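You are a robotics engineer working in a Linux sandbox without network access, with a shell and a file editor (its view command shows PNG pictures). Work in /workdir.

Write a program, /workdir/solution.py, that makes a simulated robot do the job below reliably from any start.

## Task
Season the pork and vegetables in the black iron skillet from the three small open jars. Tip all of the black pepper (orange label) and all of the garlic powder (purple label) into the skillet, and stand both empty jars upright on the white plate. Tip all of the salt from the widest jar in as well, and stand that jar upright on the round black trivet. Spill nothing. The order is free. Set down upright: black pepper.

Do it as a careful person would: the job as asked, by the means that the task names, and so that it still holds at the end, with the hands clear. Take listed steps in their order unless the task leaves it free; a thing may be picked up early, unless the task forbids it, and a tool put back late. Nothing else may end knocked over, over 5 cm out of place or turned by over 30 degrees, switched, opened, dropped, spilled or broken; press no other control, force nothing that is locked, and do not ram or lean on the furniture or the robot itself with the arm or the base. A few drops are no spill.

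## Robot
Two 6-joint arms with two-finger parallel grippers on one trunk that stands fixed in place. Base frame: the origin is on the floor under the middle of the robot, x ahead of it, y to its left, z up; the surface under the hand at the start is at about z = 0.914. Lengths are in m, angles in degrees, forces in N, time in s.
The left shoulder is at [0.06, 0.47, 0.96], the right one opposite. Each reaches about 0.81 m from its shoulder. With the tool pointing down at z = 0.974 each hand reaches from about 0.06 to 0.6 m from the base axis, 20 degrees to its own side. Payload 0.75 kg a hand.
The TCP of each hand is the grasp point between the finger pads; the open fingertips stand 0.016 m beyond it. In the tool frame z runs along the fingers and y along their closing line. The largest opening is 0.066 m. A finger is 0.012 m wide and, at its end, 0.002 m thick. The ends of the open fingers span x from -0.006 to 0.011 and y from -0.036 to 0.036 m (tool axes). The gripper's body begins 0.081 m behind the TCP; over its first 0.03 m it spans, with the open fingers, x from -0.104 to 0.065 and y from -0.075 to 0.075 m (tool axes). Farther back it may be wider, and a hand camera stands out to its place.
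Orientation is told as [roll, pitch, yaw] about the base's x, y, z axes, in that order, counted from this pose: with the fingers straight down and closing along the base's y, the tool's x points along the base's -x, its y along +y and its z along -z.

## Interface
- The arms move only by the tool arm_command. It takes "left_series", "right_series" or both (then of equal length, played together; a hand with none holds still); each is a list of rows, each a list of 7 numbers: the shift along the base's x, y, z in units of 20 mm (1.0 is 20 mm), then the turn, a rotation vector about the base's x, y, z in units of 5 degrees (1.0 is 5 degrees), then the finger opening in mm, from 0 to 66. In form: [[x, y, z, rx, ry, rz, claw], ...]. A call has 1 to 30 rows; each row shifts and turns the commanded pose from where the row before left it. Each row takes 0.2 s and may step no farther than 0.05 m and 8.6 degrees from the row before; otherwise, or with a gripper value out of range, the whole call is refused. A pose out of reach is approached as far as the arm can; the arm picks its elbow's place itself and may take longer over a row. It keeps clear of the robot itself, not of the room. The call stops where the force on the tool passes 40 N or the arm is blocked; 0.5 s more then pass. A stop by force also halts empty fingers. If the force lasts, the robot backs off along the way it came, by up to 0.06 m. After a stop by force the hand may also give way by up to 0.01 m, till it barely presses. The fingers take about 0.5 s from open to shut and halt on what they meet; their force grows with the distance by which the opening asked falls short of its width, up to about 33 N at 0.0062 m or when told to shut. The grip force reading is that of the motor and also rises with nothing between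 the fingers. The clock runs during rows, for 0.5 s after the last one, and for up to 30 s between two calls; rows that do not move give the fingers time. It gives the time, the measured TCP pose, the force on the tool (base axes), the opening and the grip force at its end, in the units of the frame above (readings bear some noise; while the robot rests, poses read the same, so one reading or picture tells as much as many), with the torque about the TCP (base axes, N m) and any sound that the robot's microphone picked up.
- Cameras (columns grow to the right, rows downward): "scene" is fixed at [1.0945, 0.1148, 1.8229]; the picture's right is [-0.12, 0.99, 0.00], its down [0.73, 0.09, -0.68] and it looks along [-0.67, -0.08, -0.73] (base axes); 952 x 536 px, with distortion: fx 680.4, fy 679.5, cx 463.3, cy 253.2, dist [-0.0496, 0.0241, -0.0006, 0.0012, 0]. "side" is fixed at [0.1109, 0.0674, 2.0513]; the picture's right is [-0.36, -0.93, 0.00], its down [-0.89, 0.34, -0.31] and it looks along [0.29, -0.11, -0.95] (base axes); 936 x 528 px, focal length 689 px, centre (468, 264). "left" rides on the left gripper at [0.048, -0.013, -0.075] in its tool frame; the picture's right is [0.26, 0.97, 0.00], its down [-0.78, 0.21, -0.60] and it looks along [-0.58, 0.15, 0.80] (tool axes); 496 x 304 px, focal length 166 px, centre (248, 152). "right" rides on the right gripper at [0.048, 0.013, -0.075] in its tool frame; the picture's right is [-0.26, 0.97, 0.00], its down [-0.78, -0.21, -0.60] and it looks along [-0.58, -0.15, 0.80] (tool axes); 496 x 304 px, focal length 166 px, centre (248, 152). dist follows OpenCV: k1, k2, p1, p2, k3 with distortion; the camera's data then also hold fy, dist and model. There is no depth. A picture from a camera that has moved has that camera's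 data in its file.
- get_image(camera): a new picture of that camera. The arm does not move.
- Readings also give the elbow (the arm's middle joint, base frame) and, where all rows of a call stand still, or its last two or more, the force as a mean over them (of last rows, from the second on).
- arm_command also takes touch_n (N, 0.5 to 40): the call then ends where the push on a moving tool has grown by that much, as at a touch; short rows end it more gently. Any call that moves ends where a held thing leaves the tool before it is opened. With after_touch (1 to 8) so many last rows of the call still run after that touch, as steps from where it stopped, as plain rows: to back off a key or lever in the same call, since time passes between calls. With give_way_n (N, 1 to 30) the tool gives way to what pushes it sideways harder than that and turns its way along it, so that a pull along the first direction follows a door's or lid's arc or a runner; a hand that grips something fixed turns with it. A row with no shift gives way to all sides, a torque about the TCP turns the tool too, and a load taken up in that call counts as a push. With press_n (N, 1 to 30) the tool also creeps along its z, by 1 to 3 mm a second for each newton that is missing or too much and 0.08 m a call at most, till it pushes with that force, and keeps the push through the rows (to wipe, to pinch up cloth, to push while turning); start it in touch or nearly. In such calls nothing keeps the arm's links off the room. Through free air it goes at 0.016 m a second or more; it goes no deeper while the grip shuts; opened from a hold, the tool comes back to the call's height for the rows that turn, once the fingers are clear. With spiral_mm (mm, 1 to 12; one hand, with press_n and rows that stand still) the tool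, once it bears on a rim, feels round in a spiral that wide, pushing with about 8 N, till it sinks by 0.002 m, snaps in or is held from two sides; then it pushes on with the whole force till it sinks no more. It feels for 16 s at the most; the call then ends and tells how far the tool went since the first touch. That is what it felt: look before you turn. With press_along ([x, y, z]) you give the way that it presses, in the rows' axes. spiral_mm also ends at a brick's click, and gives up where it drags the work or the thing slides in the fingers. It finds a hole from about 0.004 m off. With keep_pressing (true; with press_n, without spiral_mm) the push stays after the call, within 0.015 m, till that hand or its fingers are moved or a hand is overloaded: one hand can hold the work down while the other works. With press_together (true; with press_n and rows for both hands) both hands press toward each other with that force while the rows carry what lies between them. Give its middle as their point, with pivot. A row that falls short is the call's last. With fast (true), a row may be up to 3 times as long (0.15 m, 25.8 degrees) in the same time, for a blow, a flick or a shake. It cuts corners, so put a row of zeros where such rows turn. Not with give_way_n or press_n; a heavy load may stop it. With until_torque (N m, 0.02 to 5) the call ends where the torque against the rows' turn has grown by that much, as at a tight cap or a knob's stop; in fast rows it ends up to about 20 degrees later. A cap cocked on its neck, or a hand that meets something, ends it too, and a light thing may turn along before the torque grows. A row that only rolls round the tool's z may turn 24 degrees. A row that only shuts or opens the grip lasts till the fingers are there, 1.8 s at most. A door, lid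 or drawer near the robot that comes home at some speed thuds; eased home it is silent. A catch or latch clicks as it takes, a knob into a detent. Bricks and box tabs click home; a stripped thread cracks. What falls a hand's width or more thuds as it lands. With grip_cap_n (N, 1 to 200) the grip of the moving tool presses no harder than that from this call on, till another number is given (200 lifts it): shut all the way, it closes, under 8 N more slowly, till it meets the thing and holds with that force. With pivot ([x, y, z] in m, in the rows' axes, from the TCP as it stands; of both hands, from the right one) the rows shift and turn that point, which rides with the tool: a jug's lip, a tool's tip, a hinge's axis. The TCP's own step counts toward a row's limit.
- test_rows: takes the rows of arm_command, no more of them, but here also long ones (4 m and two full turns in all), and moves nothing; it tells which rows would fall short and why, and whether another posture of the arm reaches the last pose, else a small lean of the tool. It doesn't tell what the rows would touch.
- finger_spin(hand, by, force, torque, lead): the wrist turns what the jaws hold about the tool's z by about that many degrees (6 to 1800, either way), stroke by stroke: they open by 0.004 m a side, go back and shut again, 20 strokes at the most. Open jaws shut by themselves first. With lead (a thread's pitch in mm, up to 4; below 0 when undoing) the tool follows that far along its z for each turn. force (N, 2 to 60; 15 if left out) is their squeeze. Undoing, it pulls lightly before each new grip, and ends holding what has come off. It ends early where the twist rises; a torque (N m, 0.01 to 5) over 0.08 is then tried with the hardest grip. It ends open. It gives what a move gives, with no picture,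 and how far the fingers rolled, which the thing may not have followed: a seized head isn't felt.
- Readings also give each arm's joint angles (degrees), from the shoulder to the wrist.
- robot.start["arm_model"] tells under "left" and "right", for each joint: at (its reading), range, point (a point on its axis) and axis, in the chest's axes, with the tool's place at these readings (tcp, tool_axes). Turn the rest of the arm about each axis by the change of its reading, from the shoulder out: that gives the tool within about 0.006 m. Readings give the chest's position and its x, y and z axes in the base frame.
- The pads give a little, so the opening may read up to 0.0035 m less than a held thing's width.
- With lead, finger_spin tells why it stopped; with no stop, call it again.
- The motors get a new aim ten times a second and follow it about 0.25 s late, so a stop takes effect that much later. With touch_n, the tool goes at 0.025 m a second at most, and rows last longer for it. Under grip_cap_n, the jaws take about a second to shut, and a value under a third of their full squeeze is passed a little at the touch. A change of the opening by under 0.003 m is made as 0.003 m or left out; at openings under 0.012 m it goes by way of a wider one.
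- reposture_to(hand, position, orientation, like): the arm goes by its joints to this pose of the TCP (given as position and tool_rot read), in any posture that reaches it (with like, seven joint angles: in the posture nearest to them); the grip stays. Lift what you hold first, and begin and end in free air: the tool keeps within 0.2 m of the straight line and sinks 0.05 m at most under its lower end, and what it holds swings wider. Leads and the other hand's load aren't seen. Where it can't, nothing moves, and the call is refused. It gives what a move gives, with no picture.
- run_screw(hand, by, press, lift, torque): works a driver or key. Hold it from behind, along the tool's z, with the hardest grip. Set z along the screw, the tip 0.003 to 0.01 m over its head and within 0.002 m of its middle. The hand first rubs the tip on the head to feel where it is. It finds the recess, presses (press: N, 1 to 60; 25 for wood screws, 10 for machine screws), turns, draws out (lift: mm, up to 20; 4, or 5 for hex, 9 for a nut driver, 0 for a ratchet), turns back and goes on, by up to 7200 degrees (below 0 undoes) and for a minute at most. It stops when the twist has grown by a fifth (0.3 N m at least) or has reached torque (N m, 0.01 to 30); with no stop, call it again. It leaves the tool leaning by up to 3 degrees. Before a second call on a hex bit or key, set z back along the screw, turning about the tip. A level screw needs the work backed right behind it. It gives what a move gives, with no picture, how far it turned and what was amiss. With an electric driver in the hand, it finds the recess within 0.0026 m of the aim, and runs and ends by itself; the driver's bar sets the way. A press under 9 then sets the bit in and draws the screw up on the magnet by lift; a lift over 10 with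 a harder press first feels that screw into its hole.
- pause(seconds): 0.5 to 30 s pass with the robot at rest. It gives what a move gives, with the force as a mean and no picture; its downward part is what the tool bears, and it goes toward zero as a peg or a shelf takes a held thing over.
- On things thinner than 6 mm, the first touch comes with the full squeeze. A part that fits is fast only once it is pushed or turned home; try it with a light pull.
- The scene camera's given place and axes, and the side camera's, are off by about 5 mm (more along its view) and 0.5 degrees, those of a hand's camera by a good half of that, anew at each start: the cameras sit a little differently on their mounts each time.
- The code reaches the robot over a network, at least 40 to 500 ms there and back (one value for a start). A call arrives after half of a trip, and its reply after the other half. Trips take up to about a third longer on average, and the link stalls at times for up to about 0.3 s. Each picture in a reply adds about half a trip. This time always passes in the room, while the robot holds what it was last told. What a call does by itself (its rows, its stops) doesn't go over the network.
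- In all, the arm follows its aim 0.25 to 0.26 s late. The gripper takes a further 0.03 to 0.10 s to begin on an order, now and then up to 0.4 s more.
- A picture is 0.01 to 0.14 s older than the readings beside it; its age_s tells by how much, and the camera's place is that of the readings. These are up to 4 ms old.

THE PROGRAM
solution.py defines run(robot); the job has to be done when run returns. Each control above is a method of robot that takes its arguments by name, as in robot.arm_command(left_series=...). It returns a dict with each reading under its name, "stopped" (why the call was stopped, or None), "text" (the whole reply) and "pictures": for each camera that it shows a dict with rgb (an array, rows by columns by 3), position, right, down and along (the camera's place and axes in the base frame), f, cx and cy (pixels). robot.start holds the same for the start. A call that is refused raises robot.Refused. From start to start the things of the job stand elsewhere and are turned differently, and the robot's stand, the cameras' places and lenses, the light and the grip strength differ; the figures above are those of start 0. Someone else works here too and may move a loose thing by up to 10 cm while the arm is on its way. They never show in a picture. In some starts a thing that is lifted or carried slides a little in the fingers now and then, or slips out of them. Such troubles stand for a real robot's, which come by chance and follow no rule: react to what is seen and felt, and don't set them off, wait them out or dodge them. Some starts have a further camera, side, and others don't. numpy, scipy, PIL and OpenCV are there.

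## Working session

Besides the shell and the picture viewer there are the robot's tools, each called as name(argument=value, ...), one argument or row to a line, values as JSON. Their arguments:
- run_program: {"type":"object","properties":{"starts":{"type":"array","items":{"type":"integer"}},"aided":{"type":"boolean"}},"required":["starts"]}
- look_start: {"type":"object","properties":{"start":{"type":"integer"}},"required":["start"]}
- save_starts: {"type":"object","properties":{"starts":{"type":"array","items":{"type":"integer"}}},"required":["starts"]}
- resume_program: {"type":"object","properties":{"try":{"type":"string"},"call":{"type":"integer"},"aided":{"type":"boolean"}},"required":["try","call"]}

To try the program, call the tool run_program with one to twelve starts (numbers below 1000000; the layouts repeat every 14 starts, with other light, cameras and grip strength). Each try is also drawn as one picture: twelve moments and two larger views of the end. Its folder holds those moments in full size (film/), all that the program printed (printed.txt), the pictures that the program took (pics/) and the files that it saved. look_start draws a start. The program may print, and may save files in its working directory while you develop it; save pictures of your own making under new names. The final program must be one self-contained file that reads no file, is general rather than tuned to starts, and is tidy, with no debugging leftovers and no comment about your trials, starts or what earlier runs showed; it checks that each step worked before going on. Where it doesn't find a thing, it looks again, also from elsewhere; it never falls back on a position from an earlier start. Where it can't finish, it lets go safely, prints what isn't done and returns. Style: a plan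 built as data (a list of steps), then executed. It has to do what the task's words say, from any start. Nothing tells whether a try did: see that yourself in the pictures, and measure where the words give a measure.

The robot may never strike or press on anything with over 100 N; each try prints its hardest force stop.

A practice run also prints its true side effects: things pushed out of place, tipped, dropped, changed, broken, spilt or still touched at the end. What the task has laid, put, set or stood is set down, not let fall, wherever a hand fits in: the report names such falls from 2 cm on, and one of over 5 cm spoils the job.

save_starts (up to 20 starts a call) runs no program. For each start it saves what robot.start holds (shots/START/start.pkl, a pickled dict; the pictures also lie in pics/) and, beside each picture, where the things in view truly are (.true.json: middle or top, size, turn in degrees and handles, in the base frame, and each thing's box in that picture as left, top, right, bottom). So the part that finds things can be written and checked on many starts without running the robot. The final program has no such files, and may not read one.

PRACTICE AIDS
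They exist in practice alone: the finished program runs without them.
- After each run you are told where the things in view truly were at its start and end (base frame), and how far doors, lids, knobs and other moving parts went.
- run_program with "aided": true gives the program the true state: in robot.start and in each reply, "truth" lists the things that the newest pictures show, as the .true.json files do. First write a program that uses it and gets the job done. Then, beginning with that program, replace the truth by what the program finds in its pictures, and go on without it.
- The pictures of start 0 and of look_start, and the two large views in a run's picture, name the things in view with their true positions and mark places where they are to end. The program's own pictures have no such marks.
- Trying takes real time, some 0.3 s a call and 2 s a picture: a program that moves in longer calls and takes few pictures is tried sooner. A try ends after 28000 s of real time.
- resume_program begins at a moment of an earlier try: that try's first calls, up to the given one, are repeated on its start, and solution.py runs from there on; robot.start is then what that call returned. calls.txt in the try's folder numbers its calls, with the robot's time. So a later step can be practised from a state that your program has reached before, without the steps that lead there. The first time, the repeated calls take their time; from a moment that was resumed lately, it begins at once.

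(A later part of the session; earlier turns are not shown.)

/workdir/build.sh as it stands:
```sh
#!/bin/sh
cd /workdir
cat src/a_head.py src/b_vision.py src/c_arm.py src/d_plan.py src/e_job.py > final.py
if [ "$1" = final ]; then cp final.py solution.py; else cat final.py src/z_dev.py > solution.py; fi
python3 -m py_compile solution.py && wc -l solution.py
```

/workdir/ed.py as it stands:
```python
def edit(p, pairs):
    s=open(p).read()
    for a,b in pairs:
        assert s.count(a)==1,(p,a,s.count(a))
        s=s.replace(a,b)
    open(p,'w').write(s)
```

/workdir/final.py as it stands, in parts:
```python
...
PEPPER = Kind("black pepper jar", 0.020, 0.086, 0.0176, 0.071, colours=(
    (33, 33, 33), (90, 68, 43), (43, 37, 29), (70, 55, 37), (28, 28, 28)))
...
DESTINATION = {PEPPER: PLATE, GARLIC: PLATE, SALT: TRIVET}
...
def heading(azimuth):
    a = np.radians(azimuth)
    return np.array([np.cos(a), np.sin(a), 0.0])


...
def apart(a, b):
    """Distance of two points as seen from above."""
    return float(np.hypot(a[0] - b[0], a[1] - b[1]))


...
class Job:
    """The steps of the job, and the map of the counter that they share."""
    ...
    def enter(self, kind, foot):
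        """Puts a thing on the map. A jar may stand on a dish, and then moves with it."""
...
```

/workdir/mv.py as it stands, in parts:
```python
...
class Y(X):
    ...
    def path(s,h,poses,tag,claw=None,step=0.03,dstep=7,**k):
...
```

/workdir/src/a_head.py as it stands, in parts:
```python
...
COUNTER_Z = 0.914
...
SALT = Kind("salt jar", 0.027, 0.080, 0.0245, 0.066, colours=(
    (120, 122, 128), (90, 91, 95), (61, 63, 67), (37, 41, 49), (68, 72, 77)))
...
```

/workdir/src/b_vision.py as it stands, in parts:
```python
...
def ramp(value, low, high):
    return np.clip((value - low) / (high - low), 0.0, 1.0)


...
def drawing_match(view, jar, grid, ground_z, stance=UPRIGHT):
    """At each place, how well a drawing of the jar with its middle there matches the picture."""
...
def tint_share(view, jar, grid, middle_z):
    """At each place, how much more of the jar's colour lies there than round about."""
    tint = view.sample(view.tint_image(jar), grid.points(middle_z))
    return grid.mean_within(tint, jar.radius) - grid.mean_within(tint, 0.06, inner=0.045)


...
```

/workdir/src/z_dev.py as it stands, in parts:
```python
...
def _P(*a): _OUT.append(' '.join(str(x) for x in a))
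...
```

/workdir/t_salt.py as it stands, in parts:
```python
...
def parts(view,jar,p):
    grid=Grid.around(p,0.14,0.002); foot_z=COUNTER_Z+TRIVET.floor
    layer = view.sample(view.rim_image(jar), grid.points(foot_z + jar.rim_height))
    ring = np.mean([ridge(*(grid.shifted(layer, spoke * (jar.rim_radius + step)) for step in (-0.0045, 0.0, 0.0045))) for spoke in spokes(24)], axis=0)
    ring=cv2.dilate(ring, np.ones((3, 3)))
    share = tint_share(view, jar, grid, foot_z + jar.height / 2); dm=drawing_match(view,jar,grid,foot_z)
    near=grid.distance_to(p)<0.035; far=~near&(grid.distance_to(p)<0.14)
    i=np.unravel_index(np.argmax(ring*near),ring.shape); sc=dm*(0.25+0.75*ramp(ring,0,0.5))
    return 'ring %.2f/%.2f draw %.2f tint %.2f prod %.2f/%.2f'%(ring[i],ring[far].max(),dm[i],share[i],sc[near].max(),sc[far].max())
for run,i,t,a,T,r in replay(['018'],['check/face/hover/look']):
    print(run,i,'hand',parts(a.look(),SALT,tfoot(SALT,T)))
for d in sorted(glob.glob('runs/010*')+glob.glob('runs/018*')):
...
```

```bash
cd /workdir && cat src/e_job.py src/z_dev.py
```

```text
# ---------------------------------------------------------------- the job

LOOKOUTS = ((-35, 0.36), (0, 0.36), (0, 0.52), (-35, 0.52))     # left arm's bearing, distance
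APPROACH = ((0.085, 0.007), (0.062, 0.0025), (0.0, 0.003))      # distance from the grip, tolerance
TRIES = 9           # setbacks allowed for each jar
RETRIES = {"take": ["retrieve", "take"],    # what a failed step is replaced by; others just repeat
           "tip": ["retrieve", "take", "tip"],
           "stand": ["retrieve", "take", "stand"],
           "check": ["retrieve", "take", "stand", "withdraw", "check"],
           "retrieve": []}


class Job:
    """The steps of the job, and the map of the counter that they share."""

    def __init__(self, robot):
        self.robot = robot
        self.arms = [Arm(robot, "left"), Arm(robot, "right")]
        self.cameras = {name: np.zeros(3) for name in robot.start["pictures"]
                        if name not in ("left", "right")}   # the fixed ones, with their errors
        self.places = {}        # the foot of each thing that is not in a hand
        self.hands = {}         # the arm that serves each jar
        self.origins = {}       # where each jar was taken from
        self.mishaps = {}       # where the hand was at each jar's last setback
        self.stood = {}         # where each finished jar stands, counted from its dish
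        self.emptied, self.setbacks = set(), Counter()

    # ------------------------------------------------------------ the map

    def fixed_views(self):
        views = []
        for name, error in self.cameras.items():
            view = View(self.robot.get_image(camera=name)["pictures"][name])
            view.position -= error
            view.hide(solid for arm in self.arms for solid in arm.solids())
            views.append(view)
        return views

    def align_cameras(self):
        """Makes each fixed camera agree with the map, which then holds when one is blocked."""
        for name, view in zip(self.cameras, self.fixed_views()):
            seen = {kind: locate([view], kind, foot[2], {}, foot, 0.03) for kind, foot in self.places.items()}
            errors = [foot - self.places[kind] for kind, foot in seen.items() if foot is not None]
            if errors:
                self.cameras[name] += np.median(errors, axis=0)

    def enter(self, kind, foot):
        """Puts a thing on the map. A jar may stand on a dish, and then moves with it."""
        floors = [dish.floor for dish in (PLATE, TRIVET) if kind in JARS and dish in self.places
                  and apart(foot, self.places[dish]) < dish.radius]
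        self.places[kind] = at_height(foot, COUNTER_Z + max(floors, default=0.0))
        for jar, offset in self.stood.items():
            if DESTINATION[jar] is kind:
                self.places[jar] = self.places[kind] + offset

    def update_map(self):
        """Follows the things that the fixed cameras clearly show in a new place, and names them."""
        views, shifted = self.fixed_views(), []
        for kind, old in list(self.places.items()):
            if kind not in self.stood:
                foot = locate(views, kind, old[2], self.places, old, strictness=1.55)
                if foot is not None and apart(foot, old) > 0.02:
                    self.enter(kind, foot)
                    shifted.append(kind)
        return shifted

    def need(self, *kinds):
        """Makes sure that the things are on the map, if need be by looking from elsewhere."""
        def missing():
            return [kind for kind in kinds if kind not in self.places]

        def search(views):
            for kind in missing():
                foot = locate(views, kind, COUNTER_Z, self.places)
                if foot is not None:
                    self.enter(kind, foot)

        self.update_map()
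        if missing():
            for arm in self.arms:
                self.park(arm)
            search(self.fixed_views())
        for arm in self.arms:
            if missing():
                for lookout in takewhile(lambda _: missing(), LOOKOUTS):
                    self.swing(arm, lookout_pose(arm, *lookout))
                    search([arm.look(past_jar=True)])
                self.park(arm)
        if missing():
            raise Setback("not found: " + ", ".join(kind.name for kind in missing()))

    def need_unmoved(self, point):
        """Makes sure by the fixed cameras that nothing near the point has been moved."""
        for kind in self.update_map():
            if apart(self.places[kind], point) < 0.3:
                raise Setback(f"the {kind.name} is not where it was")

    # ------------------------------------------------------------ close looks

    def sight(self, arm, kind, foot, stance=UPRIGHT, reach=0.016):
        """The foot of the thing as the hand camera sees it, close to the given one."""
        to_rim = stance[:, 2] * kind.rim_height
        rim, score = fit_rim(arm.look(past_jar=True), kind, foot + to_rim, (reach, reach, 0.016), stance)
        if score > (0.28 if stance is UPRIGHT else 0.2) and rim[2] - to_rim[2] > COUNTER_Z - 0.025:
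            return rim - to_rim
        if kind in JARS:
            raise Setback(f"the hand camera does not see the {kind.name} in its place")
        return foot     # the fingers may hide all of a dish's rim

    def hover(self, arm, pose, kind):
        """Swings to a pose that overlooks the thing, and gives its foot as seen from there."""
        self.swing(arm, within_reach(arm, pose))
        mapped = self.places[kind]
        self.need_unmoved(mapped)
        view = arm.look(past_jar=True)
        foot = locate([view], kind, mapped[2], self.places, mapped)
        if foot is None:
            del self.places[kind]
            self.need(kind)
            foot = self.places[kind]
            if apart(foot, mapped) < 0.05:
                self.swing(arm, within_reach(arm, pose))
                return foot
        if apart(foot, mapped) >= 0.05:
            self.enter(kind, foot)
            raise Setback(f"the {kind.name} is not where it was")
        rim, score = fit_rim(view, kind, foot + UP * kind.rim_height, (0.01, 0.01, 0.016))
        return rim - UP * kind.rim_height if score > 0.3 else foot

    def face(self, arm, jar):
        """Takes the hand to where its best grip on the jar begins; gives that grip and the jar's foot."""
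        grip = best_grip(arm, jar, self.places[jar], self.places)[1]
        return grip, self.hover(arm, moved(backed_off(grip, 0.07), self.places[jar] + UP * 0.07), jar)

    def watch_grip(self, arm):
        """Learns from the hand camera how the jar sits in the fingers."""
        jar = arm.jar
        foot, axis = arm.jar_line()
        across = arm.axes()[:, 1]
        ring_axes = np.column_stack([np.cross(across, axis), across, axis])
        rim, score = fit_rim(arm.look(), jar, foot + axis * (jar.rim_height - 0.008),
                             (0.015, 0.006, 0.02), ring_axes)
        if score > 0.33 and not arm.holds_neck():
            arm.jar_foot = arm.axes().T @ (rim - axis * jar.rim_height - arm.position()) * [1, 0, 1]

    def need_firm_grip(self, arm):
        """A jar that has slid down to its neck is put back and gripped anew."""
        jar = arm.jar
        depth = jar.rim_height + arm.jar_foot @ arm.jar_axis
        if depth < 0.01 and self.setbacks[jar] < TRIES / 2:
            raise Setback(f"the {jar.name} has slid in the fingers", remedy=("put_back",))

    # ------------------------------------------------------------ moves

    def swing(self, arm, pose):
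        """Goes by the joints to a pose high above the things."""
        arm.follow(best_swing(arm, arm.route(pose)[0], self.places), 0.15 if arm.jar else 0.22)
        arm.aim = pose

    def rise(self, arm):
        """Takes the hand up clear of the things; open fingers first draw back."""
        pose = arm.aim = arm.pose()
        if pose[2] < CARRY_Z - 0.02:
            back = backed_off(pose, 0.05 if arm.jar is None and pose[2] < 1.0 else 0.0)
            arm.move(back, within_reach(arm, moved(back, UP * (CARRY_Z - back[2]))), speed=0.08)

    def park(self, arm):
        """Takes the arm out of the way: home, or with a jar to where that stays upright."""
        if not arm.parked():
            self.rise(arm)
            if arm.jar is None:
                arm.follow(best_swing(arm, arm.home, self.places), 0.22)
            else:
                self.swing(arm, lookout_pose(arm, 0, 0.36))

    def close_on(self, arm, jar, grip, foot, stance=UPRIGHT):
        """Steers the open fingers around the jar by the hand camera, and shuts them."""
        for distance, within in APPROACH:
            for _ in range(3):
                aimed_at = foot
                arm.move(moved(backed_off(grip, distance), foot), speed=0.05 + distance / 2, within=within)
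                foot = self.sight(arm, jar, foot, stance, 0.016 + distance / 10)
                if apart(foot, aimed_at) < 0.003 + distance / 20:
                    break
        arm.set_claw(2 * jar.radius + 0.006, 2 * jar.radius, 0.0)
        if not -0.008 < arm.width() - 2 * jar.radius < 0.004:
            raise Setback(f"the fingers missed the {jar.name}")
        arm.jar, arm.sense = jar, np.sign(grip[3] - arm.bearing(foot)) or 1
        arm.jar_axis = arm.axes().T @ stance[:, 2]
        arm.jar_foot = arm.axes().T @ (foot - arm.position()) * [1, 0, 1]
        arm.jar_width = arm.width()
        self.origins[jar] = at_height(foot, COUNTER_Z)
        self.places.pop(jar, None)

    def set_down(self, arm, pose):
        """Lowers the jar toward the pose till it bears on something, lets go and draws back."""
        def bears():
            stalled = len(heights) > 2 and heights[-3] - heights[-1] < 0.0015
            return stalled and heights[-1] > arm.aim[2] + 0.004 and arm.upward_force() > 5

        arm.move(moved(pose, UP * 0.022), speed=0.05)
        heights = [arm.position()[2]]
        while not bears():
            if arm.aim[2] < pose[2] - 0.04:
                raise Setback(f"the {arm.jar.name} met nothing to stand on")
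            goal = np.clip(arm.aim[2] - 0.0025, heights[-1] - 0.0075, heights[-1] - 0.001)
            arm.move(moved(arm.aim, UP * (goal - arm.aim[2])), speed=0.02)
            heights.append(arm.position()[2])
        jar, foot = arm.jar, arm.jar_line()[0]
        arm.jar = None
        arm.set_claw(2 * jar.radius, 2 * jar.radius + 0.006, OPEN)
        arm.aim = arm.pose()
        arm.move(backed_off(arm.aim, 0.07), speed=0.06)
        return foot

    # ------------------------------------------------------------ steps

    def take(self, jar):
        """Grips the jar, guided by the hand camera, and lifts it."""
        arm = self.hands[jar]
        if arm.jar is jar:
            return
        self.need(jar)
        self.close_on(arm, jar, *self.face(arm, jar))
        self.rise(arm)
        self.watch_grip(arm)
        self.need_firm_grip(arm)

    def retrieve(self, jar):
        """Looks whether the jar has fallen over; if so, grips it as it lies and rights it in the air.

        The pale salt jar cannot be made out on its side, so it is only ever sought upright.
        """
        arm = self.hands[jar]
        if not arm.parked():
            self.mishaps[jar] = arm.position()
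        if arm.jar is jar or jar not in self.mishaps:
            return
        self.park(arm)
        fallen = jar is not SALT and locate_fallen(self.fixed_views(), jar, self.places, self.mishaps[jar])
        if not fallen:
            return
        foot, stance = fallen
        hazard, grip = best_grip(arm, jar, foot, self.places, stance)
        if hazard > 2.5:
            raise Setback(f"the {jar.name} lies where the hand cannot get at it")
        self.swing(arm, within_reach(arm, moved(backed_off(grip, 0.085), foot + UP * 0.08)))
        self.close_on(arm, jar, grip, foot, stance)
        above, (azimuth, pitch, _) = at_height(arm.position(), CARRY_Z), grip[3:]
        righting = (pose_at(above, azimuth, pitch + 20, 0),
                    pose_at(above, arm.bearing(above) + arm.sense * 25, 90 - pitch, arm.sense * 180))
        arm.move(*(within_reach(arm, pose) for pose in righting), speed=0.08)
        self.watch_grip(arm)

    def tip(self, jar):
        """Rolls the jar mouth down over the skillet, lets it run out and rights it again."""
        arm = self.hands[jar]
        self.need(SKILLET)
        foot = self.hover(arm, best_tipping(arm, self.places)[0], SKILLET)
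        self.need_firm_grip(arm)
        middle = at_height((foot + self.places[SKILLET]) / 2, COUNTER_Z)
        poses = best_tipping(arm, {**self.places, SKILLET: middle})
        if apart(landing(arm, poses[-2]), middle) > SKILLET.radius - 0.045:
            raise Setback("the skillet is out of reach")
        arm.move(*poses[:3], speed=0.08, within=0.008)
        arm.move(*poses[3:], speed=0.04)
        arm.call("pause", seconds=2.0)
        arm.move(*poses[-2::-1], speed=0.08)

    def stand(self, jar):
        """Sets the jar down on its dish once it is seen to be empty, and sees that it stands."""
        arm, dish = self.hands[jar], DESTINATION[jar]
        self.need(dish)
        follower = next((other for other in others(self.places, jar)
                         if DESTINATION.get(other) is dish and other not in self.stood), None)
        offset = best_spot(arm, jar, dish, self.places, follower)[1]
        spot = self.places[dish] + offset
        grip = best_grip(arm, jar, spot, self.places)[1]
        middle = self.hover(arm, moved(grip, spot + UP * 0.1 - 0.13 * heading(grip[3])), dish)
        pose = moved(grip, at_height(middle, COUNTER_Z) + offset)
        arm.move(within_reach(arm, moved(pose, UP * 0.1)), moved(pose, UP * 0.05), speed=0.08, within=0.009)
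        self.need_unmoved(spot)
        self.watch_grip(arm)
        grip = best_grip(arm, jar, spot, self.places)[1]
        middle = at_height(self.sight(arm, dish, middle), COUNTER_Z)
        if speckle(arm.look(), jar, *arm.jar_line()) < 0.2:
            self.emptied.add(jar)
        elif self.setbacks[jar] < TRIES / 2:
            raise Setback(f"the {jar.name} is not empty", remedy=("tip",))
        self.places[jar] = spot
        foot = self.sight(arm, jar, self.set_down(arm, moved(grip, middle + offset)))
        if apart(foot, middle) > dish.radius - jar.radius - 0.01:
            raise Setback(f"the {jar.name} does not stand well on the {dish.name}")
        self.stood[jar] = at_height(foot - middle, dish.floor)
        self.rise(arm)

    def put_back(self, jar):
        """Stands the jar on a free place at or close to where it came from."""
        arm = self.hands[jar]
        if arm.jar is not jar:
            return
        self.update_map()
        spots = [self.origins[jar] + spoke * distance for distance in (0, 0.04, 0.08) for spoke in spokes(8)]
        spot = min(spots, key=lambda foot: crowding(np.array([[*foot, 0.005]]), self.places))
        pose = moved(best_grip(arm, jar, spot, self.places)[1], spot)
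        self.swing(arm, within_reach(arm, moved(pose, UP * 0.1)))
        arm.move(moved(pose, UP * 0.04), speed=0.08)
        self.set_down(arm, pose)
        self.enter(jar, spot)
        self.rise(arm)

    def withdraw(self, jar):
        """Takes the jar's arm back to where it started."""
        self.park(self.hands[jar])

    def check(self, jar):
        """With the hands clear, sees that the jar still stands on its dish; in doubt, from close by."""
        self.update_map()
        arm, foot, offset = self.hands[jar], self.places[jar], self.stood.pop(jar)
        if locate(self.fixed_views(), jar, foot[2], {}, foot, 0.03) is None:
            self.sight(arm, jar, self.face(arm, jar)[1])
        self.stood[jar] = offset
        self.park(arm)

    # ------------------------------------------------------------ plan

    def plan(self):
        """The list of steps. The plate's two jars come in the order that leaves the hand most room."""
        self.need(PLATE, SKILLET, TRIVET, GARLIC, PEPPER, SALT)      # the plainest first
        self.align_cameras()
        places = self.places
        for jar in JARS:
            self.hands[jar] = min(self.arms, key=lambda arm: max(
                apart(arm.shoulder, places[kind]) for kind in (jar, DESTINATION[jar])))

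        def hazard(pair):
            first, second = pair
            return (best_grip(self.hands[first], first, places[first], places)[0]
                    + best_spot(self.hands[first], first, PLATE, places, second)[0])

        order = [*min((PEPPER, GARLIC), (GARLIC, PEPPER), key=hazard), SALT]
        steps = []
        for jar, following in zip(order, order[1:] + [None]):
            steps += [("take", jar), ("tip", jar), ("stand", jar)]
            if self.hands.get(following) is not self.hands[jar]:
                steps.append(("withdraw", jar))
        return steps + [("check", jar) for jar in order]

    def recover(self, arm):
        """Takes the hand clear after a setback. It opens only if it carries nothing."""
        try:
            if arm.jar is None and arm.claw < OPEN:
                arm.set_claw(OPEN)
            self.rise(arm)
        except Setback as setback:
            print(f"while taking the hand clear: {setback}")

    def execute(self, plan):
        """Runs the steps. A failed one is tried again, after its remedy and with the jar in hand."""
        steps = deque(plan)
        while steps:
            action, jar = steps.popleft()
            try:
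                getattr(self, action)(jar)
            except Setback as setback:
                print(f"{action}, {jar.name}: {setback}")
                self.recover(self.hands[jar])
                self.setbacks[jar] += 1
                if self.setbacks[jar] < TRIES:
                    again = [*setback.remedy, *RETRIES.get(action, [action])]
                else:
                    steps = deque(step for step in steps if step[1] is not jar)
                    again = ["put_back", "withdraw"] if self.setbacks[jar] < 2 * TRIES else []
                steps.extendleft((step, jar) for step in reversed(again))

    def report(self):
        undone = [f"the {jar.name} is not emptied" for jar in JARS if jar not in self.emptied]
        undone += [f"the {jar.name} does not stand on the {DESTINATION[jar].name}"
                   for jar in JARS if jar not in self.stood]
        print("Not done: " + "; ".join(undone) if undone else "All three jars are emptied and stand in place.")


def run(robot):
    job = Job(robot)
    try:
        job.execute(job.plan())
    except Setback as setback:
        print(setback)
    job.report()


# ---- development wrapper
import pickle as _pk, time as _tm, sys as _sys, traceback as _tb
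np.set_printoptions(precision=4, suppress=True, linewidth=200)
_OUT = []; _LOG = []; _TR = {}
_NM = {PEPPER:'black pepper jar',GARLIC:'garlic powder jar',SALT:'coarse salt jar',SKILLET:'iron skillet',PLATE:'side plate',TRIVET:'trivet'}
def _P(*a): _OUT.append(' '.join(str(x) for x in a))
def _tag():
    f = _sys._getframe(2); n = []
    while f:
        if f.f_code.co_name not in ('run', '_run0', 'execute', 'call', 'w', '<listcomp>', '_wg') and f.f_globals is globals(): n.append(f.f_code.co_name)
        f = f.f_back
    return '/'.join(n[::-1])
def _true(k):
    t = _TR.get(_NM[k])
    if t is None: return None
    return np.array([t['centre'][0] - (0.0625 if k is SKILLET else 0), t['centre'][1], t['foot_top_z'][0]])
class _Spy:
    def __init__(s, r):
        s._r = r; s.start = r.start; s.Refused = r.Refused; s.n = 0
        _LOG.append(('start', r.start)); s.truth(r.start)
    def truth(s, rep):
        for t in rep.get('truth', []) or []:
            o = _TR.get(t['name'])
            if o and t['name'] in _NM.values() and (np.linalg.norm(np.subtract(o['centre'], t['centre'])) > 0.0015 or abs(o.get('tilt', 0) - t.get('tilt', 0)) > 1):
                _P('      TRUE', t['name'], t['centre'], 'tilt', t.get('tilt'))
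            _TR[t['name']] = t
    def __getattr__(s, name):
        f = getattr(s._r, name)
        def w(**k):
            tag = _tag(); s.n += 1
            rep = f(**k); _LOG.append((tag, rep))
            if name == 'get_image': _P(s.n, tag, 'pic', k['camera'])
            else:
                h = 'left' if 'left_series' in k else 'right' if 'right_series' in k else None
                if h:
                    r = np.array(k[h + '_series'])
                    _P(s.n, tag, 't%.1f' % rep['t'], h[0], len(r), 'd', (r[:, :3].sum(0) * 20).round(1), 'at', np.array(rep[h + '_position']), 'F', rep[h + '_contact_force'], 'w', rep[h + '_width'], rep['stopped'] or '')
                    if 'sound' in rep['text'].lower() or 'heard' in rep['text'].lower(): _P('      SOUND', [l for l in rep['text'].split('\n') if 'sound' in l.lower() or 'heard' in l.lower()])
            s.truth(rep)
            return rep
        return w
_fit0, _loc0, _run0, _print0 = fit_rim, locate, run, print
def fit_rim(view, kind, centre, *a):
    c, s = _fit0(view, kind, centre, *a); t = _true(kind)
    _P('      fit', kind.name, 's%.2f' % s, 'shift', ((c - centre) * 1000).round(1), 'err', None if t is None else ((c - UP * kind.rim_height - t) * 1000).round(1))
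    return c, s
def locate(views, kind, *a, **k):
    f = _loc0(views, kind, *a, **k); t = _true(kind)
    if f is None or t is None or apart(f, t) > 0.015 or views[0].focal[0] < 300:
        _P('      locate', kind.name, f, 'err', None if t is None or f is None else ((f - t) * 1000).round(0))
    return f
_gs0 = speckle
def speckle(view, jar, foot, axis):
    g = _gs0(view, jar, foot, axis); _P('      grains', jar.name, '%.2f' % g); return g
_wg0 = Job.watch_grip
def _wg(s, arm):
    ok = _wg0(s, arm); t = _true(arm.jar)
    _P('      grip', 'ok', 'height %.1f' % (-arm.jar_foot @ arm.jar_axis * 1000), 'true', None if t is None else round((arm.position()[2] - t[2]) * 1000, 1), 'foot', arm.jar_foot * 1000)
    _LOG[-1][1]['line'] = (arm.jar.name, *arm.jar_line(arm.position(), arm.axes()))
    return ok
Job.watch_grip = _wg
def print(*a):
    _P('>>>', *a); _print0(*a)
def run(robot):
    t0 = _tm.process_time()
    try: _run0(_Spy(robot))
    except Exception:
        _P(_tb.format_exc()); _print0(_tb.format_exc()[-600:])
    finally:
        _P('cpu', _tm.process_time() - t0)
        open('out.txt', 'w').write('\n'.join(_OUT) + '\n')
        _pk.dump(_LOG, open('log.pkl', 'wb'))
```

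```bash
cd /workdir && cp -r src src_bak_0912 && cat > /tmp/e1.py <<'EOF'
import sys; sys.path.insert(0,'/workdir')
from ed import edit
edit('/workdir/src/b_vision.py',[
("""    share = tint_share(view, jar, grid, foot_z + jar.height / 2)
    floor = 0.25 if jar is SALT else 0.85   # the pale salt jar needs every cue
    return (drawing_match(view, jar, grid, foot_z)
            * (floor + (1 - floor) * ramp(cv2.dilate(ring, np.ones((3, 3))), 0.0, 0.5))
            * (floor + (1 - floor) * ramp(share, 0.0, 0.1)))
""",
"""    cues = [ramp(cv2.dilate(ring, np.ones((3, 3))), 0.0, 0.5)]
    if foot_z == COUNTER_Z:                 # on a dish, the dish's colour shines through the glass
        cues.append(ramp(tint_share(view, jar, grid, foot_z + jar.height / 2), 0.0, 0.1))
    weight = 0.75 if jar is SALT else 0.15  # the pale salt jar needs every cue
    return drawing_match(view, jar, grid, foot_z) * np.prod([1 - weight * (1 - cue) for cue in cues], axis=0)
""")])
EOF
python3 /tmp/e1.py && ./build.sh && cat src/x_noside.py src/x_top.py src/x_res.py src/x_neck.py && cat summ.py && cat t_salt.py && ls runs | tail -20
```

```text
1314 solution.py

# ---- experiment: as if there were no side camera
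_init0 = Job.__init__
def _init(s, robot):
    _init0(s, robot); s.cameras.pop('side', None)
Job.__init__ = _init

# ---- experiment: topple the small jars, then do the job
_lf0 = locate_fallen
def locate_fallen(views, jar, taken, near):
    f = _lf0(views, jar, taken, near)
    _P('>>>   fallen', jar.name, 'true', _TR[_NM[jar]]['centre'], _TR[_NM[jar]].get('tilt'), None if f is None else (f[0] + f[1][:, 2] * jar.height / 2, np.degrees(np.arctan2(f[1][1, 2], f[1][0, 2])).round()))
    return f
_take0 = Job.take; _DONE = set()
def _take(job, jar):
    if jar is SALT or jar in _DONE: return _take0(job, jar)
    _DONE.add(jar); arm = job.hands[jar]; job.need(jar)
    grip = best_grip(arm, jar, job.places[jar], job.places)[1]
    foot = job.hover(arm, moved(backed_off(grip, 0.07), job.places[jar] + UP * 0.07), jar)
    arm.set_claw(0.004)
    h = heading(grip[3]); p = pose_at(at_height(foot + 0.045 * h, COUNTER_Z + 0.085), grip[3], 58, grip[5])
    arm.move(moved(p, UP * 0.05), p, speed=0.06)
    arm.move(moved(p, -0.075 * h - UP * 0.008), speed=0.05)
    arm.move(moved(arm.aim, UP * 0.07 + 0.05 * h), speed=0.08)
    raise Setback('test: toppled %s' % _TR[_NM[jar]].get('tilt'))
Job.take = _take

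_S0 = {'stopped': None, 't': 0.0, 'left_position': [0.3007, 0.4698, 1.1581], 'left_tool_rot': [0.0, 0.3, 0.1], 'left_contact_force': [-0.9, 0.6, -0.8], 'left_moment': [-0.02, -0.03, 0.04], 'left_width': 0.066, 'left_grasp_force': 0.0, 'left_joint angles': [0.0, -19.3, 0.0, 90.8, 0.1, 108.8, 0.1], 'left_elbow': [0.017, 0.4702, 1.263], 'right_position': [0.3004, -0.4701, 1.158], 'right_tool_rot': [-0.1, 0.5, -0.2], 'right_contact_force': [0.8, -0.1, 0.3], 'right_moment': [0.03, -0.05, 0.02], 'right_width': 0.066, 'right_grasp_force': 0.0, 'right_joint angles': [0.0, -19.2, 0.0, 90.8, -0.1, 108.9, 0.1], 'right_elbow': [0.017, -0.4699, 1.2631], 'chest position': [-0.0001, 0.0, 0.96], 'chest axes': [[1.0, 0.0, 0.0], [0.0, 1.0, 0.0], [0.0, 0.0, 1.0]], 'arm_model': {'left': {'at': [0.01, -19.27, 0.0, 90.83, 0.05, 108.79, 0.06], 'range': [[-175.0, 175.0], [-104.0, 70.0], [0.0, 0.0], [2.0, 178.0], [-175.0, 175.0], [-105.0, 126.0], [-175.0, 175.0]], 'point': [[0.06, 0.47, -0.048], [0.06, 0.47, 0.0], [0.06, 0.47, 0.0], [0.0172, 0.47, 0.3028], [0.2069, 0.47, 0.3661], [0.3018, 0.47, 0.3977], [0.3012, 0.4699, 0.293]], 'axis': [[0.0, 0.0, -1.0], [0.0001, 1.0, 0.0], [0.0, 0.0, 0.0], [0.0001, 1.0, 0.0], [-0.9487, 0.0001, -0.3163], [0.0004, 1.0, -0.0008], [0.006, 0.0008, 1.0]], 'slides': [False, False, False, False, False, False, False], 'tcp': [0.3007, 0.4698, 0.198], 'tool_axes': [[-1.0, -0.0015, 0.0053], [-0.0015, 1.0, -0.0008], [-0.0053, -0.0008, -1.0]]}, 'right': {'at': [0.02, -19.24, 0.0, 90.81, -0.1, 108.94, 0.12], 'range': [[-175.0, 175.0], [-104.0, 70.0], [0.0, 0.0], [2.0, 178.0], [-175.0, 175.0], [-105.0, 126.0], [-175.0, 175.0]], 'point': [[0.06, -0.47, -0.0481], [0.06, -0.47, 0.0], [0.06, -0.47, 0.0], [0.0174, -0.47, 0.3029], [0.2071, -0.4699, 0.3661], [0.302, -0.4699, 0.3977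], [0.3011, -0.4701, 0.293]], 'axis': [[0.0, 0.0, 1.0], [-0.0004, 1.0, 0.0], [0.0, 0.0, 0.0], [-0.0004, 1.0, 0.0], [0.9487, 0.0004, 0.3162], [0.0001, 1.0, -0.0016], [-0.0088, -0.0016, -1.0]], 'slides': [False, False, False, False, False, False, False], 'tcp': [0.3003, -0.4702, 0.198], 'tool_axes': [[-1.0, 0.003, 0.008], [0.003, 1.0, -0.0016], [-0.008, -0.0016, -1.0]]}}}
def _run0(robot):
    now = robot.start
    robot.start = {**_S0, 'pictures': dict.fromkeys(('scene', 'side', 'left', 'right'))}
    job = Job(robot)
    for a in job.arms: a.reading = now
    arm = job.hands[GARLIC] = job.arms[0]; arm.claw = 0.0
    job.recover(arm)
    job.update_map(); job.places.pop(GARLIC, None); job.align_cameras()
    job.execute([(s, GARLIC) for s in ('retrieve', 'take', 'tip', 'stand', 'withdraw', 'check')])
    job.report()

# ---- experiment: let each jar slide to its neck once, by opening the fingers a little in the air
_wg1 = Job.watch_grip; _DONE = set()
def _slide(job, arm):
    jar = arm.jar
    if jar not in _DONE:
        _DONE.add(jar)
        p = arm.aim
        arm.move(moved(p, UP * (COUNTER_Z + jar.rim_height - 0.004 - p[2])), speed=0.05)
        arm.set_claw(2 * jar.radius + 0.003); arm.set_claw(0.0)
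        arm.move(p, speed=0.08)
        _P('>>> test: slid', jar.name, arm.jar_width, arm.width())
    return _wg1(job, arm)
Job.watch_grip = _slide
import sys,glob,re
for d in sorted(sum([glob.glob(f'runs/{a}*') for a in sys.argv[1:]],[])):
    t=open(d+'/out.txt').read().split('\n')
    fits={}
    for l in t:
        m=re.match(r'\s+fit (\w+).* s(-?[\d.]+) shift',l)
        if m: fits.setdefault(m[1],[]).append(float(m[2]))
    print(d,{k:min(v) for k,v in fits.items()},t[-2])
    for i,l in enumerate(t):
        if l.startswith('>>>') or 'SOUND' in l or 'Error' in l: print('    ',i,l[:170])
from lib import *
def parts(view,jar,p):
    grid=Grid.around(p,0.14,0.002); foot_z=COUNTER_Z+TRIVET.floor
    layer = view.sample(view.rim_image(jar), grid.points(foot_z + jar.rim_height))
    ring = np.mean([ridge(*(grid.shifted(layer, spoke * (jar.rim_radius + step)) for step in (-0.0045, 0.0, 0.0045))) for spoke in spokes(24)], axis=0)
    ring=cv2.dilate(ring, np.ones((3, 3)))
    share = tint_share(view, jar, grid, foot_z + jar.height / 2); dm=drawing_match(view,jar,grid,foot_z)
    near=grid.distance_to(p)<0.035; far=~near&(grid.distance_to(p)<0.14)
    i=np.unravel_index(np.argmax(ring*near),ring.shape); sc=dm*(0.25+0.75*ramp(ring,0,0.5))
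    return 'ring %.2f/%.2f draw %.2f tint %.2f prod %.2f/%.2f'%(ring[i],ring[far].max(),dm[i],share[i],sc[near].max(),sc[far].max())
for run,i,t,a,T,r in replay(['018'],['check/face/hover/look']):
    print(run,i,'hand',parts(a.look(),SALT,tfoot(SALT,T)))
for d in sorted(glob.glob('runs/010*')+glob.glob('runs/018*')):
    L=pickle.load(open(d+'/log.pkl','rb')); T={}
    for i,(t,r) in enumerate(L):
        for x in r.get('truth',[]): T[x['name']]=x
        if t=='check/fixed_views':
            p=tfoot(SALT,T); print(d[5:],parts(View(r['pictures']['scene']),SALT,p),'| empty',parts(View(L[0][1]['pictures']['scene']),SALT,p)); break
015_start5
016_start0
016_start13
016_start7
017_start1
017_start10
017_start11
017_start2
017_start4
017_start5
017_start8
017_start9
018_start10
018_start2
018_start3
018_start4
018_start5
018_start6
018_start8
018_start9
```

```bash
cd /workdir && sed -i 's/if foot_z == COUNTER_Z:                 #/if foot_z <= COUNTER_Z:                 #/' src/b_vision.py && cat > src/x_move.py <<'EOF'

# ---- experiment: the map is made wrong, as if the thing were moved while the arm is on its way
_need0 = Job.need; _MOVED = set(); _RNG = []
def _need(job, *kinds):
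    _need0(job, *kinds)
    if len(kinds) > 1:
        _RNG.append(np.random.default_rng(int(job.places[PEPPER][0] * 1e6))); return
    kind = kinds[0]; key = (kind, len(job.stood))
    if key in _MOVED or _RNG[0].random() < 0.35:
        _MOVED.add(key); return
    _MOVED.add(key)
    for _ in range(200):
        d = heading(_RNG[0].uniform(0, 360)) * _RNG[0].uniform(0.03, 0.1); p = job.places[kind] + d
        if all(apart(p, f) > k.radius + kind.radius + 0.005 for k, f in job.places.items() if k is not kind and DESTINATION.get(k) is not kind or k not in job.stood and k is not kind) and p[0] < 0.66:
            _P('>>> test: shifted', kind.name, d); job.enter(kind, p); return
Job.need = _need
EOF
./build.sh && cat final.py src/z_dev.py src/x_move.py > solution.py && python3 -m py_compile solution.py
```

```text
1314 solution.py
```

run_program(
  starts=[0,1,7,11,12],
  aided=true,
)

```text
start 0: the program ran to its end; ended at 495 s after 239 calls; force stops 0; side effects: none; picture: runs/019_start0/film.png
truly, at the start (base frame, m): coarse salt jar middle [0.543, -0.256, 0.954], turned -42.0 degrees; iron skillet middle [0.523, 0.0, 0.945], turned 0.0 degrees; trivet middle [0.377, -0.278, 0.923], turned 102.0 degrees; garlic powder jar middle [0.481, 0.166, 0.957], turned -177.0 degrees; side plate middle [0.389, 0.339, 0.924], turned -99.0 degrees; black pepper jar middle [0.557, 0.309, 0.957], turned -144.0 degrees; rice glass middle [0.44, -0.75, 0.96], turned -90.0 degrees; oven mode dial middle [0.267, -0.63, 0.812], turned to 0.0 degrees (shut 0.0, open 270.0); rear left burner knob middle [0.619, -0.493, 0.925], turned to 0.0 degrees (shut 0.0, open 150.0); front left burner knob middle [0.619, -0.593, 0.925], turned to 0.0 degrees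 (shut 0.0, open 150.0)
truly, at the end (base frame, m): coarse salt jar middle [0.379, -0.267, 0.972], turned -41.0 degrees; iron skillet middle [0.523, 0.0, 0.945], turned 0.0 degrees; trivet middle [0.377, -0.278, 0.923], turned 102.0 degrees; garlic powder jar middle [0.409, 0.304, 0.963], turned -141.0 degrees; side plate middle [0.389, 0.339, 0.924], turned -99.0 degrees; black pepper jar middle [0.374, 0.37, 0.963], turned -147.0 degrees; rice glass middle [0.44, -0.75, 0.96], turned -90.0 degrees; oven mode dial middle [0.267, -0.63, 0.812], turned to 0.0 degrees (shut 0.0, open 270.0); rear left burner knob middle [0.619, -0.493, 0.925], turned to 0.0 degrees (shut 0.0, open 150.0); front left burner knob middle [0.619, -0.593, 0.925], turned to 0.0 degrees (shut 0.0, open 150.0)
truly, parts that move: oven mode dial turns from 0 (shut) to 270 (open) degrees: 0 at the start, 0 to 0 on the way, 0 at the end; rear left burner knob turns from 0 (shut) to 150 (open) degrees: 0 at the start, 0 to 0 on the way, 0 at the end; front left burner knob turns from 0 (shut) to 150 (open) degrees: 0 at the start, 0 to 0 on the way, 0 at the end; top drawer slides from 0 (shut) to 475 (open) mm: 0 at the start, 0 to 0 on the way, 0 at the end; pepper mill crank turns from 0 (shut) to 360 (open) degrees: 0 at the start, 0 to 0 on the way, 0 at the end
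take, garlic powder jar: the garlic powder jar is not where it was
tip, black pepper jar: the skillet is not where it was
stand, black pepper jar: the plate is not where it was
take, salt jar: the salt jar is not where it was
tip, salt jar: the skillet is not where it was
All three jars are emptied and stand in place.

start 1: the program ran to its end; ended at 381 s after 227 calls; force stops 0; side effects: none; picture: runs/019_start1/film.png
truly, at the start (base frame, m): coarse salt jar middle [0.706, -0.247, 0.954], turned 25.0 degrees; iron skillet middle [0.673, 0.05, 0.945], turned 0.0 degrees; trivet middle [0.545, -0.298, 0.923], turned -97.0 degrees; garlic powder jar middle [0.698, 0.223, 0.957], turned -155.0 degrees; side plate middle [0.547, 0.311, 0.924], turned -4.0 degrees; black pepper jar middle [0.694, 0.401, 0.957], turned 158.0 degrees; oven mode dial middle [0.417, -0.58, 0.812], turned to 0.0 degrees (shut 0.0, open 270.0); carrot slice middle [0.56, 0.05, 0.925], turned -90.0 degrees; rice glass middle [0.59, -0.7, 0.96], turned -90.0 degrees; smoked pork chunk middle [0.609, 0.097, 0.928], turned -90.0 degrees; smoked pork chunk middle [0.571, -0.001, 0.928], turned -90.0 degrees
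truly, at the end (base frame, m): coarse salt jar middle [0.554, -0.3, 0.972], turned 16.0 degrees; iron skillet middle [0.673, 0.05, 0.945], turned 0.0 degrees; trivet middle [0.545, -0.298, 0.923], turned -97.0 degrees; garlic powder jar middle [0.59, 0.31, 0.963], turned -152.0 degrees; side plate middle [0.547, 0.311, 0.924], turned -4.0 degrees; black pepper jar middle [0.523, 0.328, 0.963], turned 146.0 degrees; oven mode dial middle [0.417, -0.58, 0.812], turned to 0.0 degrees (shut 0.0, open 270.0); carrot slice middle [0.56, 0.05, 0.925], turned -90.0 degrees; smoked pork chunk middle [0.609, 0.097, 0.928], turned -90.0 degrees; rice glass middle [0.59, -0.7, 0.96], turned -90.0 degrees; smoked pork chunk middle [0.571, -0.001, 0.928], turned -90.0 degrees
truly, parts that move: oven mode dial turns from 0 (shut) to 270 (open) degrees: 0 at the start, 0 to 0 on the way, 0 at the end; top drawer slides from 0 (shut) to 475 (open) mm: 0 at the start, 0 to 0 on the way, 0 at the end; rear left burner knob turns from 0 (shut) to 150 (open) degrees: 0 at the start, 0 to 0 on the way, 0 at the end; front left burner knob turns from 0 (shut) to 150 (open) degrees: 0 at the start, 0 to 0 on the way, 0 at the end; pepper mill crank turns from 0 (shut) to 360 (open) degrees: 0 at the start, 0 to 0 on the way, 0 at the end
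tip, garlic powder jar: the skillet is not where it was
stand, garlic powder jar: the plate is not where it was
take, salt jar: the salt jar is not where it was
tip, salt jar: the skillet is not where it was
stand, salt jar: the trivet is not where it was
All three jars are emptied and stand in place.

start 7: the program ran to its end; ended at 416 s after 232 calls; force stops 0; side effects: none; picture: runs/019_start7/film.png
truly, at the start (base frame, m): coarse salt jar middle [0.618, -0.225, 0.954], turned 152.0 degrees; iron skillet middle [0.623, 0.0, 0.945], turned 0.0 degrees; trivet middle [0.513, -0.377, 0.923], turned 176.0 degrees; garlic powder jar middle [0.662, 0.185, 0.957], turned 161.0 degrees; side plate middle [0.5, 0.29, 0.924], turned -82.0 degrees; black pepper jar middle [0.655, 0.422, 0.957], turned -147.0 degrees; oven mode dial middle [0.367, -0.63, 0.812], turned to 0.0 degrees (shut 0.0, open 270.0); rice glass middle [0.54, -0.75, 0.96], turned -90.0 degrees
truly, at the end (base frame, m): coarse salt jar middle [0.511, -0.375, 0.972], turned 136.0 degrees; iron skillet middle [0.623, 0.0, 0.945], turned 0.0 degrees; trivet middle [0.513, -0.377, 0.923], turned 176.0 degrees; garlic powder jar middle [0.515, 0.257, 0.963], turned 162.0 degrees; side plate middle [0.5, 0.29, 0.924], turned -82.0 degrees; black pepper jar middle [0.482, 0.323, 0.963], turned -158.0 degrees; oven mode dial middle [0.367, -0.63, 0.812], turned to 0.0 degrees (shut 0.0, open 270.0); rice glass middle [0.54, -0.75, 0.96], turned -90.0 degrees
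truly, parts that move: oven mode dial turns from 0 (shut) to 270 (open) degrees: 0 at the start, 0 to 0 on the way, 0 at the end; rear left burner knob turns from 0 (shut) to 150 (open) degrees: 0 at the start, 0 to 0 on the way, 0 at the end; top drawer slides from 0 (shut) to 475 (open) mm: 0 at the start, 0 to 0 on the way, 0 at the end; pepper mill crank turns from 0 (shut) to 360 (open) degrees: 0 at the start, 0 to 0 on the way, 0 at the end; front left burner knob turns from 0 (shut) to 150 (open) degrees: 0 at the start, 0 to 0 on the way, 0 at the end
take, garlic powder jar: the garlic powder jar is not where it was
stand, black pepper jar: the plate is not where it was
tip, salt jar: the skillet is not where it was
All three jars are emptied and stand in place.

start 11: the program ran to its end; ended at 658 s after 238 calls; force stops 0; side effects: garlic jar tipped; picture: runs/019_start11/film.png
truly, at the start (base frame, m): coarse salt jar middle [0.61, -0.337, 0.954], turned 168.0 degrees; iron skillet middle [0.573, -0.05, 0.945], turned 0.0 degrees; trivet middle [0.419, -0.326, 0.923], turned -1.0 degrees; garlic powder jar middle [0.599, 0.145, 0.957], turned -132.0 degrees; side plate middle [0.427, 0.237, 0.924], turned 90.0 degrees; black pepper jar middle [0.592, 0.291, 0.957], turned 3.0 degrees; oven mode dial middle [0.317, -0.68, 0.812], turned to 0.0 degrees (shut 0.0, open 270.0); rice glass middle [0.49, -0.8, 0.96], turned -90.0 degrees; rear left burner knob middle [0.669, -0.543, 0.925], turned to 0.0 degrees (shut 0.0, open 150.0)
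truly, at the end (base frame, m): coarse salt jar middle [0.421, -0.318, 0.972], turned 175.0 degrees; iron skillet middle [0.573, -0.05, 0.945], turned 0.0 degrees; trivet middle [0.419, -0.326, 0.923], turned -1.0 degrees; garlic powder jar middle [0.567, 0.184, 0.934], turned -135.0 degrees; side plate middle [0.427, 0.237, 0.924], turned 90.0 degrees; black pepper jar middle [0.448, 0.203, 0.963], turned -12.0 degrees; oven mode dial middle [0.317, -0.68, 0.812], turned to 0.0 degrees (shut 0.0, open 270.0); rice glass middle [0.49, -0.8, 0.96], turned -90.0 degrees; rear left burner knob middle [0.669, -0.543, 0.925], turned to 0.0 degrees (shut 0.0, open 150.0)
truly, parts that move: oven mode dial turns from 0 (shut) to 270 (open) degrees: 0 at the start, 0 to 0 on the way, 0 at the end; rear left burner knob turns from 0 (shut) to 150 (open) degrees: 0 at the start, 0 to 0 on the way, 0 at the end; top drawer slides from 0 (shut) to 475 (open) mm: 0 at the start, 0 to 0 on the way, 0 at the end; pepper mill crank turns from 0 (shut) to 360 (open) degrees: 0 at the start, 0 to 0 on the way, 0 at the end; front left burner knob turns from 0 (shut) to 150 (open) degrees: 0 at the start, 0 to 0 on the way, 0 at the end
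take, black pepper jar: the black pepper jar is not where it was
tip, black pepper jar: the skillet is not where it was
take, garlic powder jar: the garlic powder jar is not where it was
take, garlic powder jar: the garlic powder jar slipped out of the fingers
take, garlic powder jar: the goal is out of the left arm's reach
take, garlic powder jar: the goal is out of the left arm's reach
take, garlic powder jar: the goal is out of the left arm's reach
take, garlic powder jar: the goal is out of the left arm's reach
take, garlic powder jar: the goal is out of the left arm's reach
take, garlic powder jar: the goal is out of the left arm's reach
take, garlic powder jar: the goal is out of the left arm's reach
take, salt jar: the salt jar is not where it was
tip, salt jar: the skillet is not where it was
stand, salt jar: the trivet is not where it was
Not done: the garlic powder jar is not emptied; the garlic powder jar does not stand on the plate

start 12: the program ran to its end; ended at 582 s after 257 calls; force stops 0; side effects: none; picture: runs/019_start12/film.png
truly, at the start (base frame, m): coarse salt jar middle [0.613, -0.148, 0.954], turned 81.0 degrees; iron skillet middle [0.573, 0.05, 0.945], turned 0.0 degrees; trivet middle [0.429, -0.198, 0.923], turned 86.0 degrees; garlic powder jar middle [0.595, 0.268, 0.957], turned -108.0 degrees; side plate middle [0.428, 0.333, 0.924], turned -93.0 degrees; black pepper jar middle [0.594, 0.393, 0.957], turned -19.0 degrees; oven mode dial middle [0.317, -0.58, 0.812], turned to 0.0 degrees (shut 0.0, open 270.0); rice glass middle [0.49, -0.7, 0.96], turned -90.0 degrees; carrot slice middle [0.46, 0.05, 0.925], turned -90.0 degrees; smoked pork chunk middle [0.509, 0.097, 0.928], turned -90.0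 degrees; smoked pork chunk middle [0.471, -0.001, 0.928], turned -90.0 degrees; onion sliver middle [0.561, 0.069, 0.923], turned -90.0 degrees; rear left burner knob middle [0.669, -0.443, 0.925], turned to 0.0 degrees (shut 0.0, open 150.0); onion piece middle [0.521, -0.004, 0.925], turned -83.0 degrees; front left burner knob middle [0.669, -0.543, 0.925], turned to 0.0 degrees (shut 0.0, open 150.0); onion piece middle [0.539, 0.004, 0.922], turned -90.0 degrees
truly, at the end (base frame, m): coarse salt jar middle [0.426, -0.199, 0.972], turned 78.0 degrees; iron skillet middle [0.573, 0.05, 0.945], turned 0.0 degrees; trivet middle [0.429, -0.198, 0.923], turned 86.0 degrees; garlic powder jar middle [0.45, 0.301, 0.963], turned -110.0 degrees; side plate middle [0.428, 0.333, 0.924], turned -93.0 degrees; black pepper jar middle [0.412, 0.363, 0.963], turned -28.0 degrees; rice glass middle [0.49, -0.7, 0.96], turned -90.0 degrees; carrot slice middle [0.46, 0.05, 0.925], turned -90.0 degrees; oven mode dial middle [0.317, -0.58, 0.812], turned to 0.0 degrees (shut 0.0, open 270.0); smoked pork chunk middle [0.509, 0.097, 0.928], turned -90.0 degrees; smoked pork chunk middle [0.471, -0.001, 0.928], turned -90.0 degrees; onion sliver middle [0.561, 0.069, 0.923], turned -90.0 degrees; onion piece middle [0.52, -0.004, 0.925], turned -84.0 degrees; onion piece middle [0.539, 0.004, 0.922], turned -90.0 degrees; rear left burner knob middle [0.669, -0.443, 0.925], turned to 0.0 degrees (shut 0.0, open 150.0); front left burner knob middle [0.669, -0.543, 0.925], turned to 0.0 degrees (shut 0.0, open 150.0)
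truly, parts that move: oven mode dial turns from 0 (shut) to 270 (open) degrees: 0 at the start, 0 to 0 on the way, 0 at the end; rear left burner knob turns from 0 (shut) to 150 (open) degrees: 0 at the start, 0 to 0 on the way, 0 at the end; front left burner knob turns from 0 (shut) to 150 (open) degrees: 0 at the start, 0 to 0 on the way, 0 at the end; top drawer slides from 0 (shut) to 475 (open) mm: 0 at the start, 0 to 0 on the way, 0 at the end; pepper mill crank turns from 0 (shut) to 360 (open) degrees: 0 at the start, 0 to 0 on the way, 0 at the end
take, garlic powder jar: the garlic powder jar is not where it was
stand, garlic powder jar: the plate is not where it was
tip, black pepper jar: the skillet is not where it was
stand, black pepper jar: the plate is not where it was
take, salt jar: the salt jar is not where it was
tip, salt jar: the skillet is not where it was
stand, salt jar: the trivet is not where it was
All three jars are emptied and stand in place.
```

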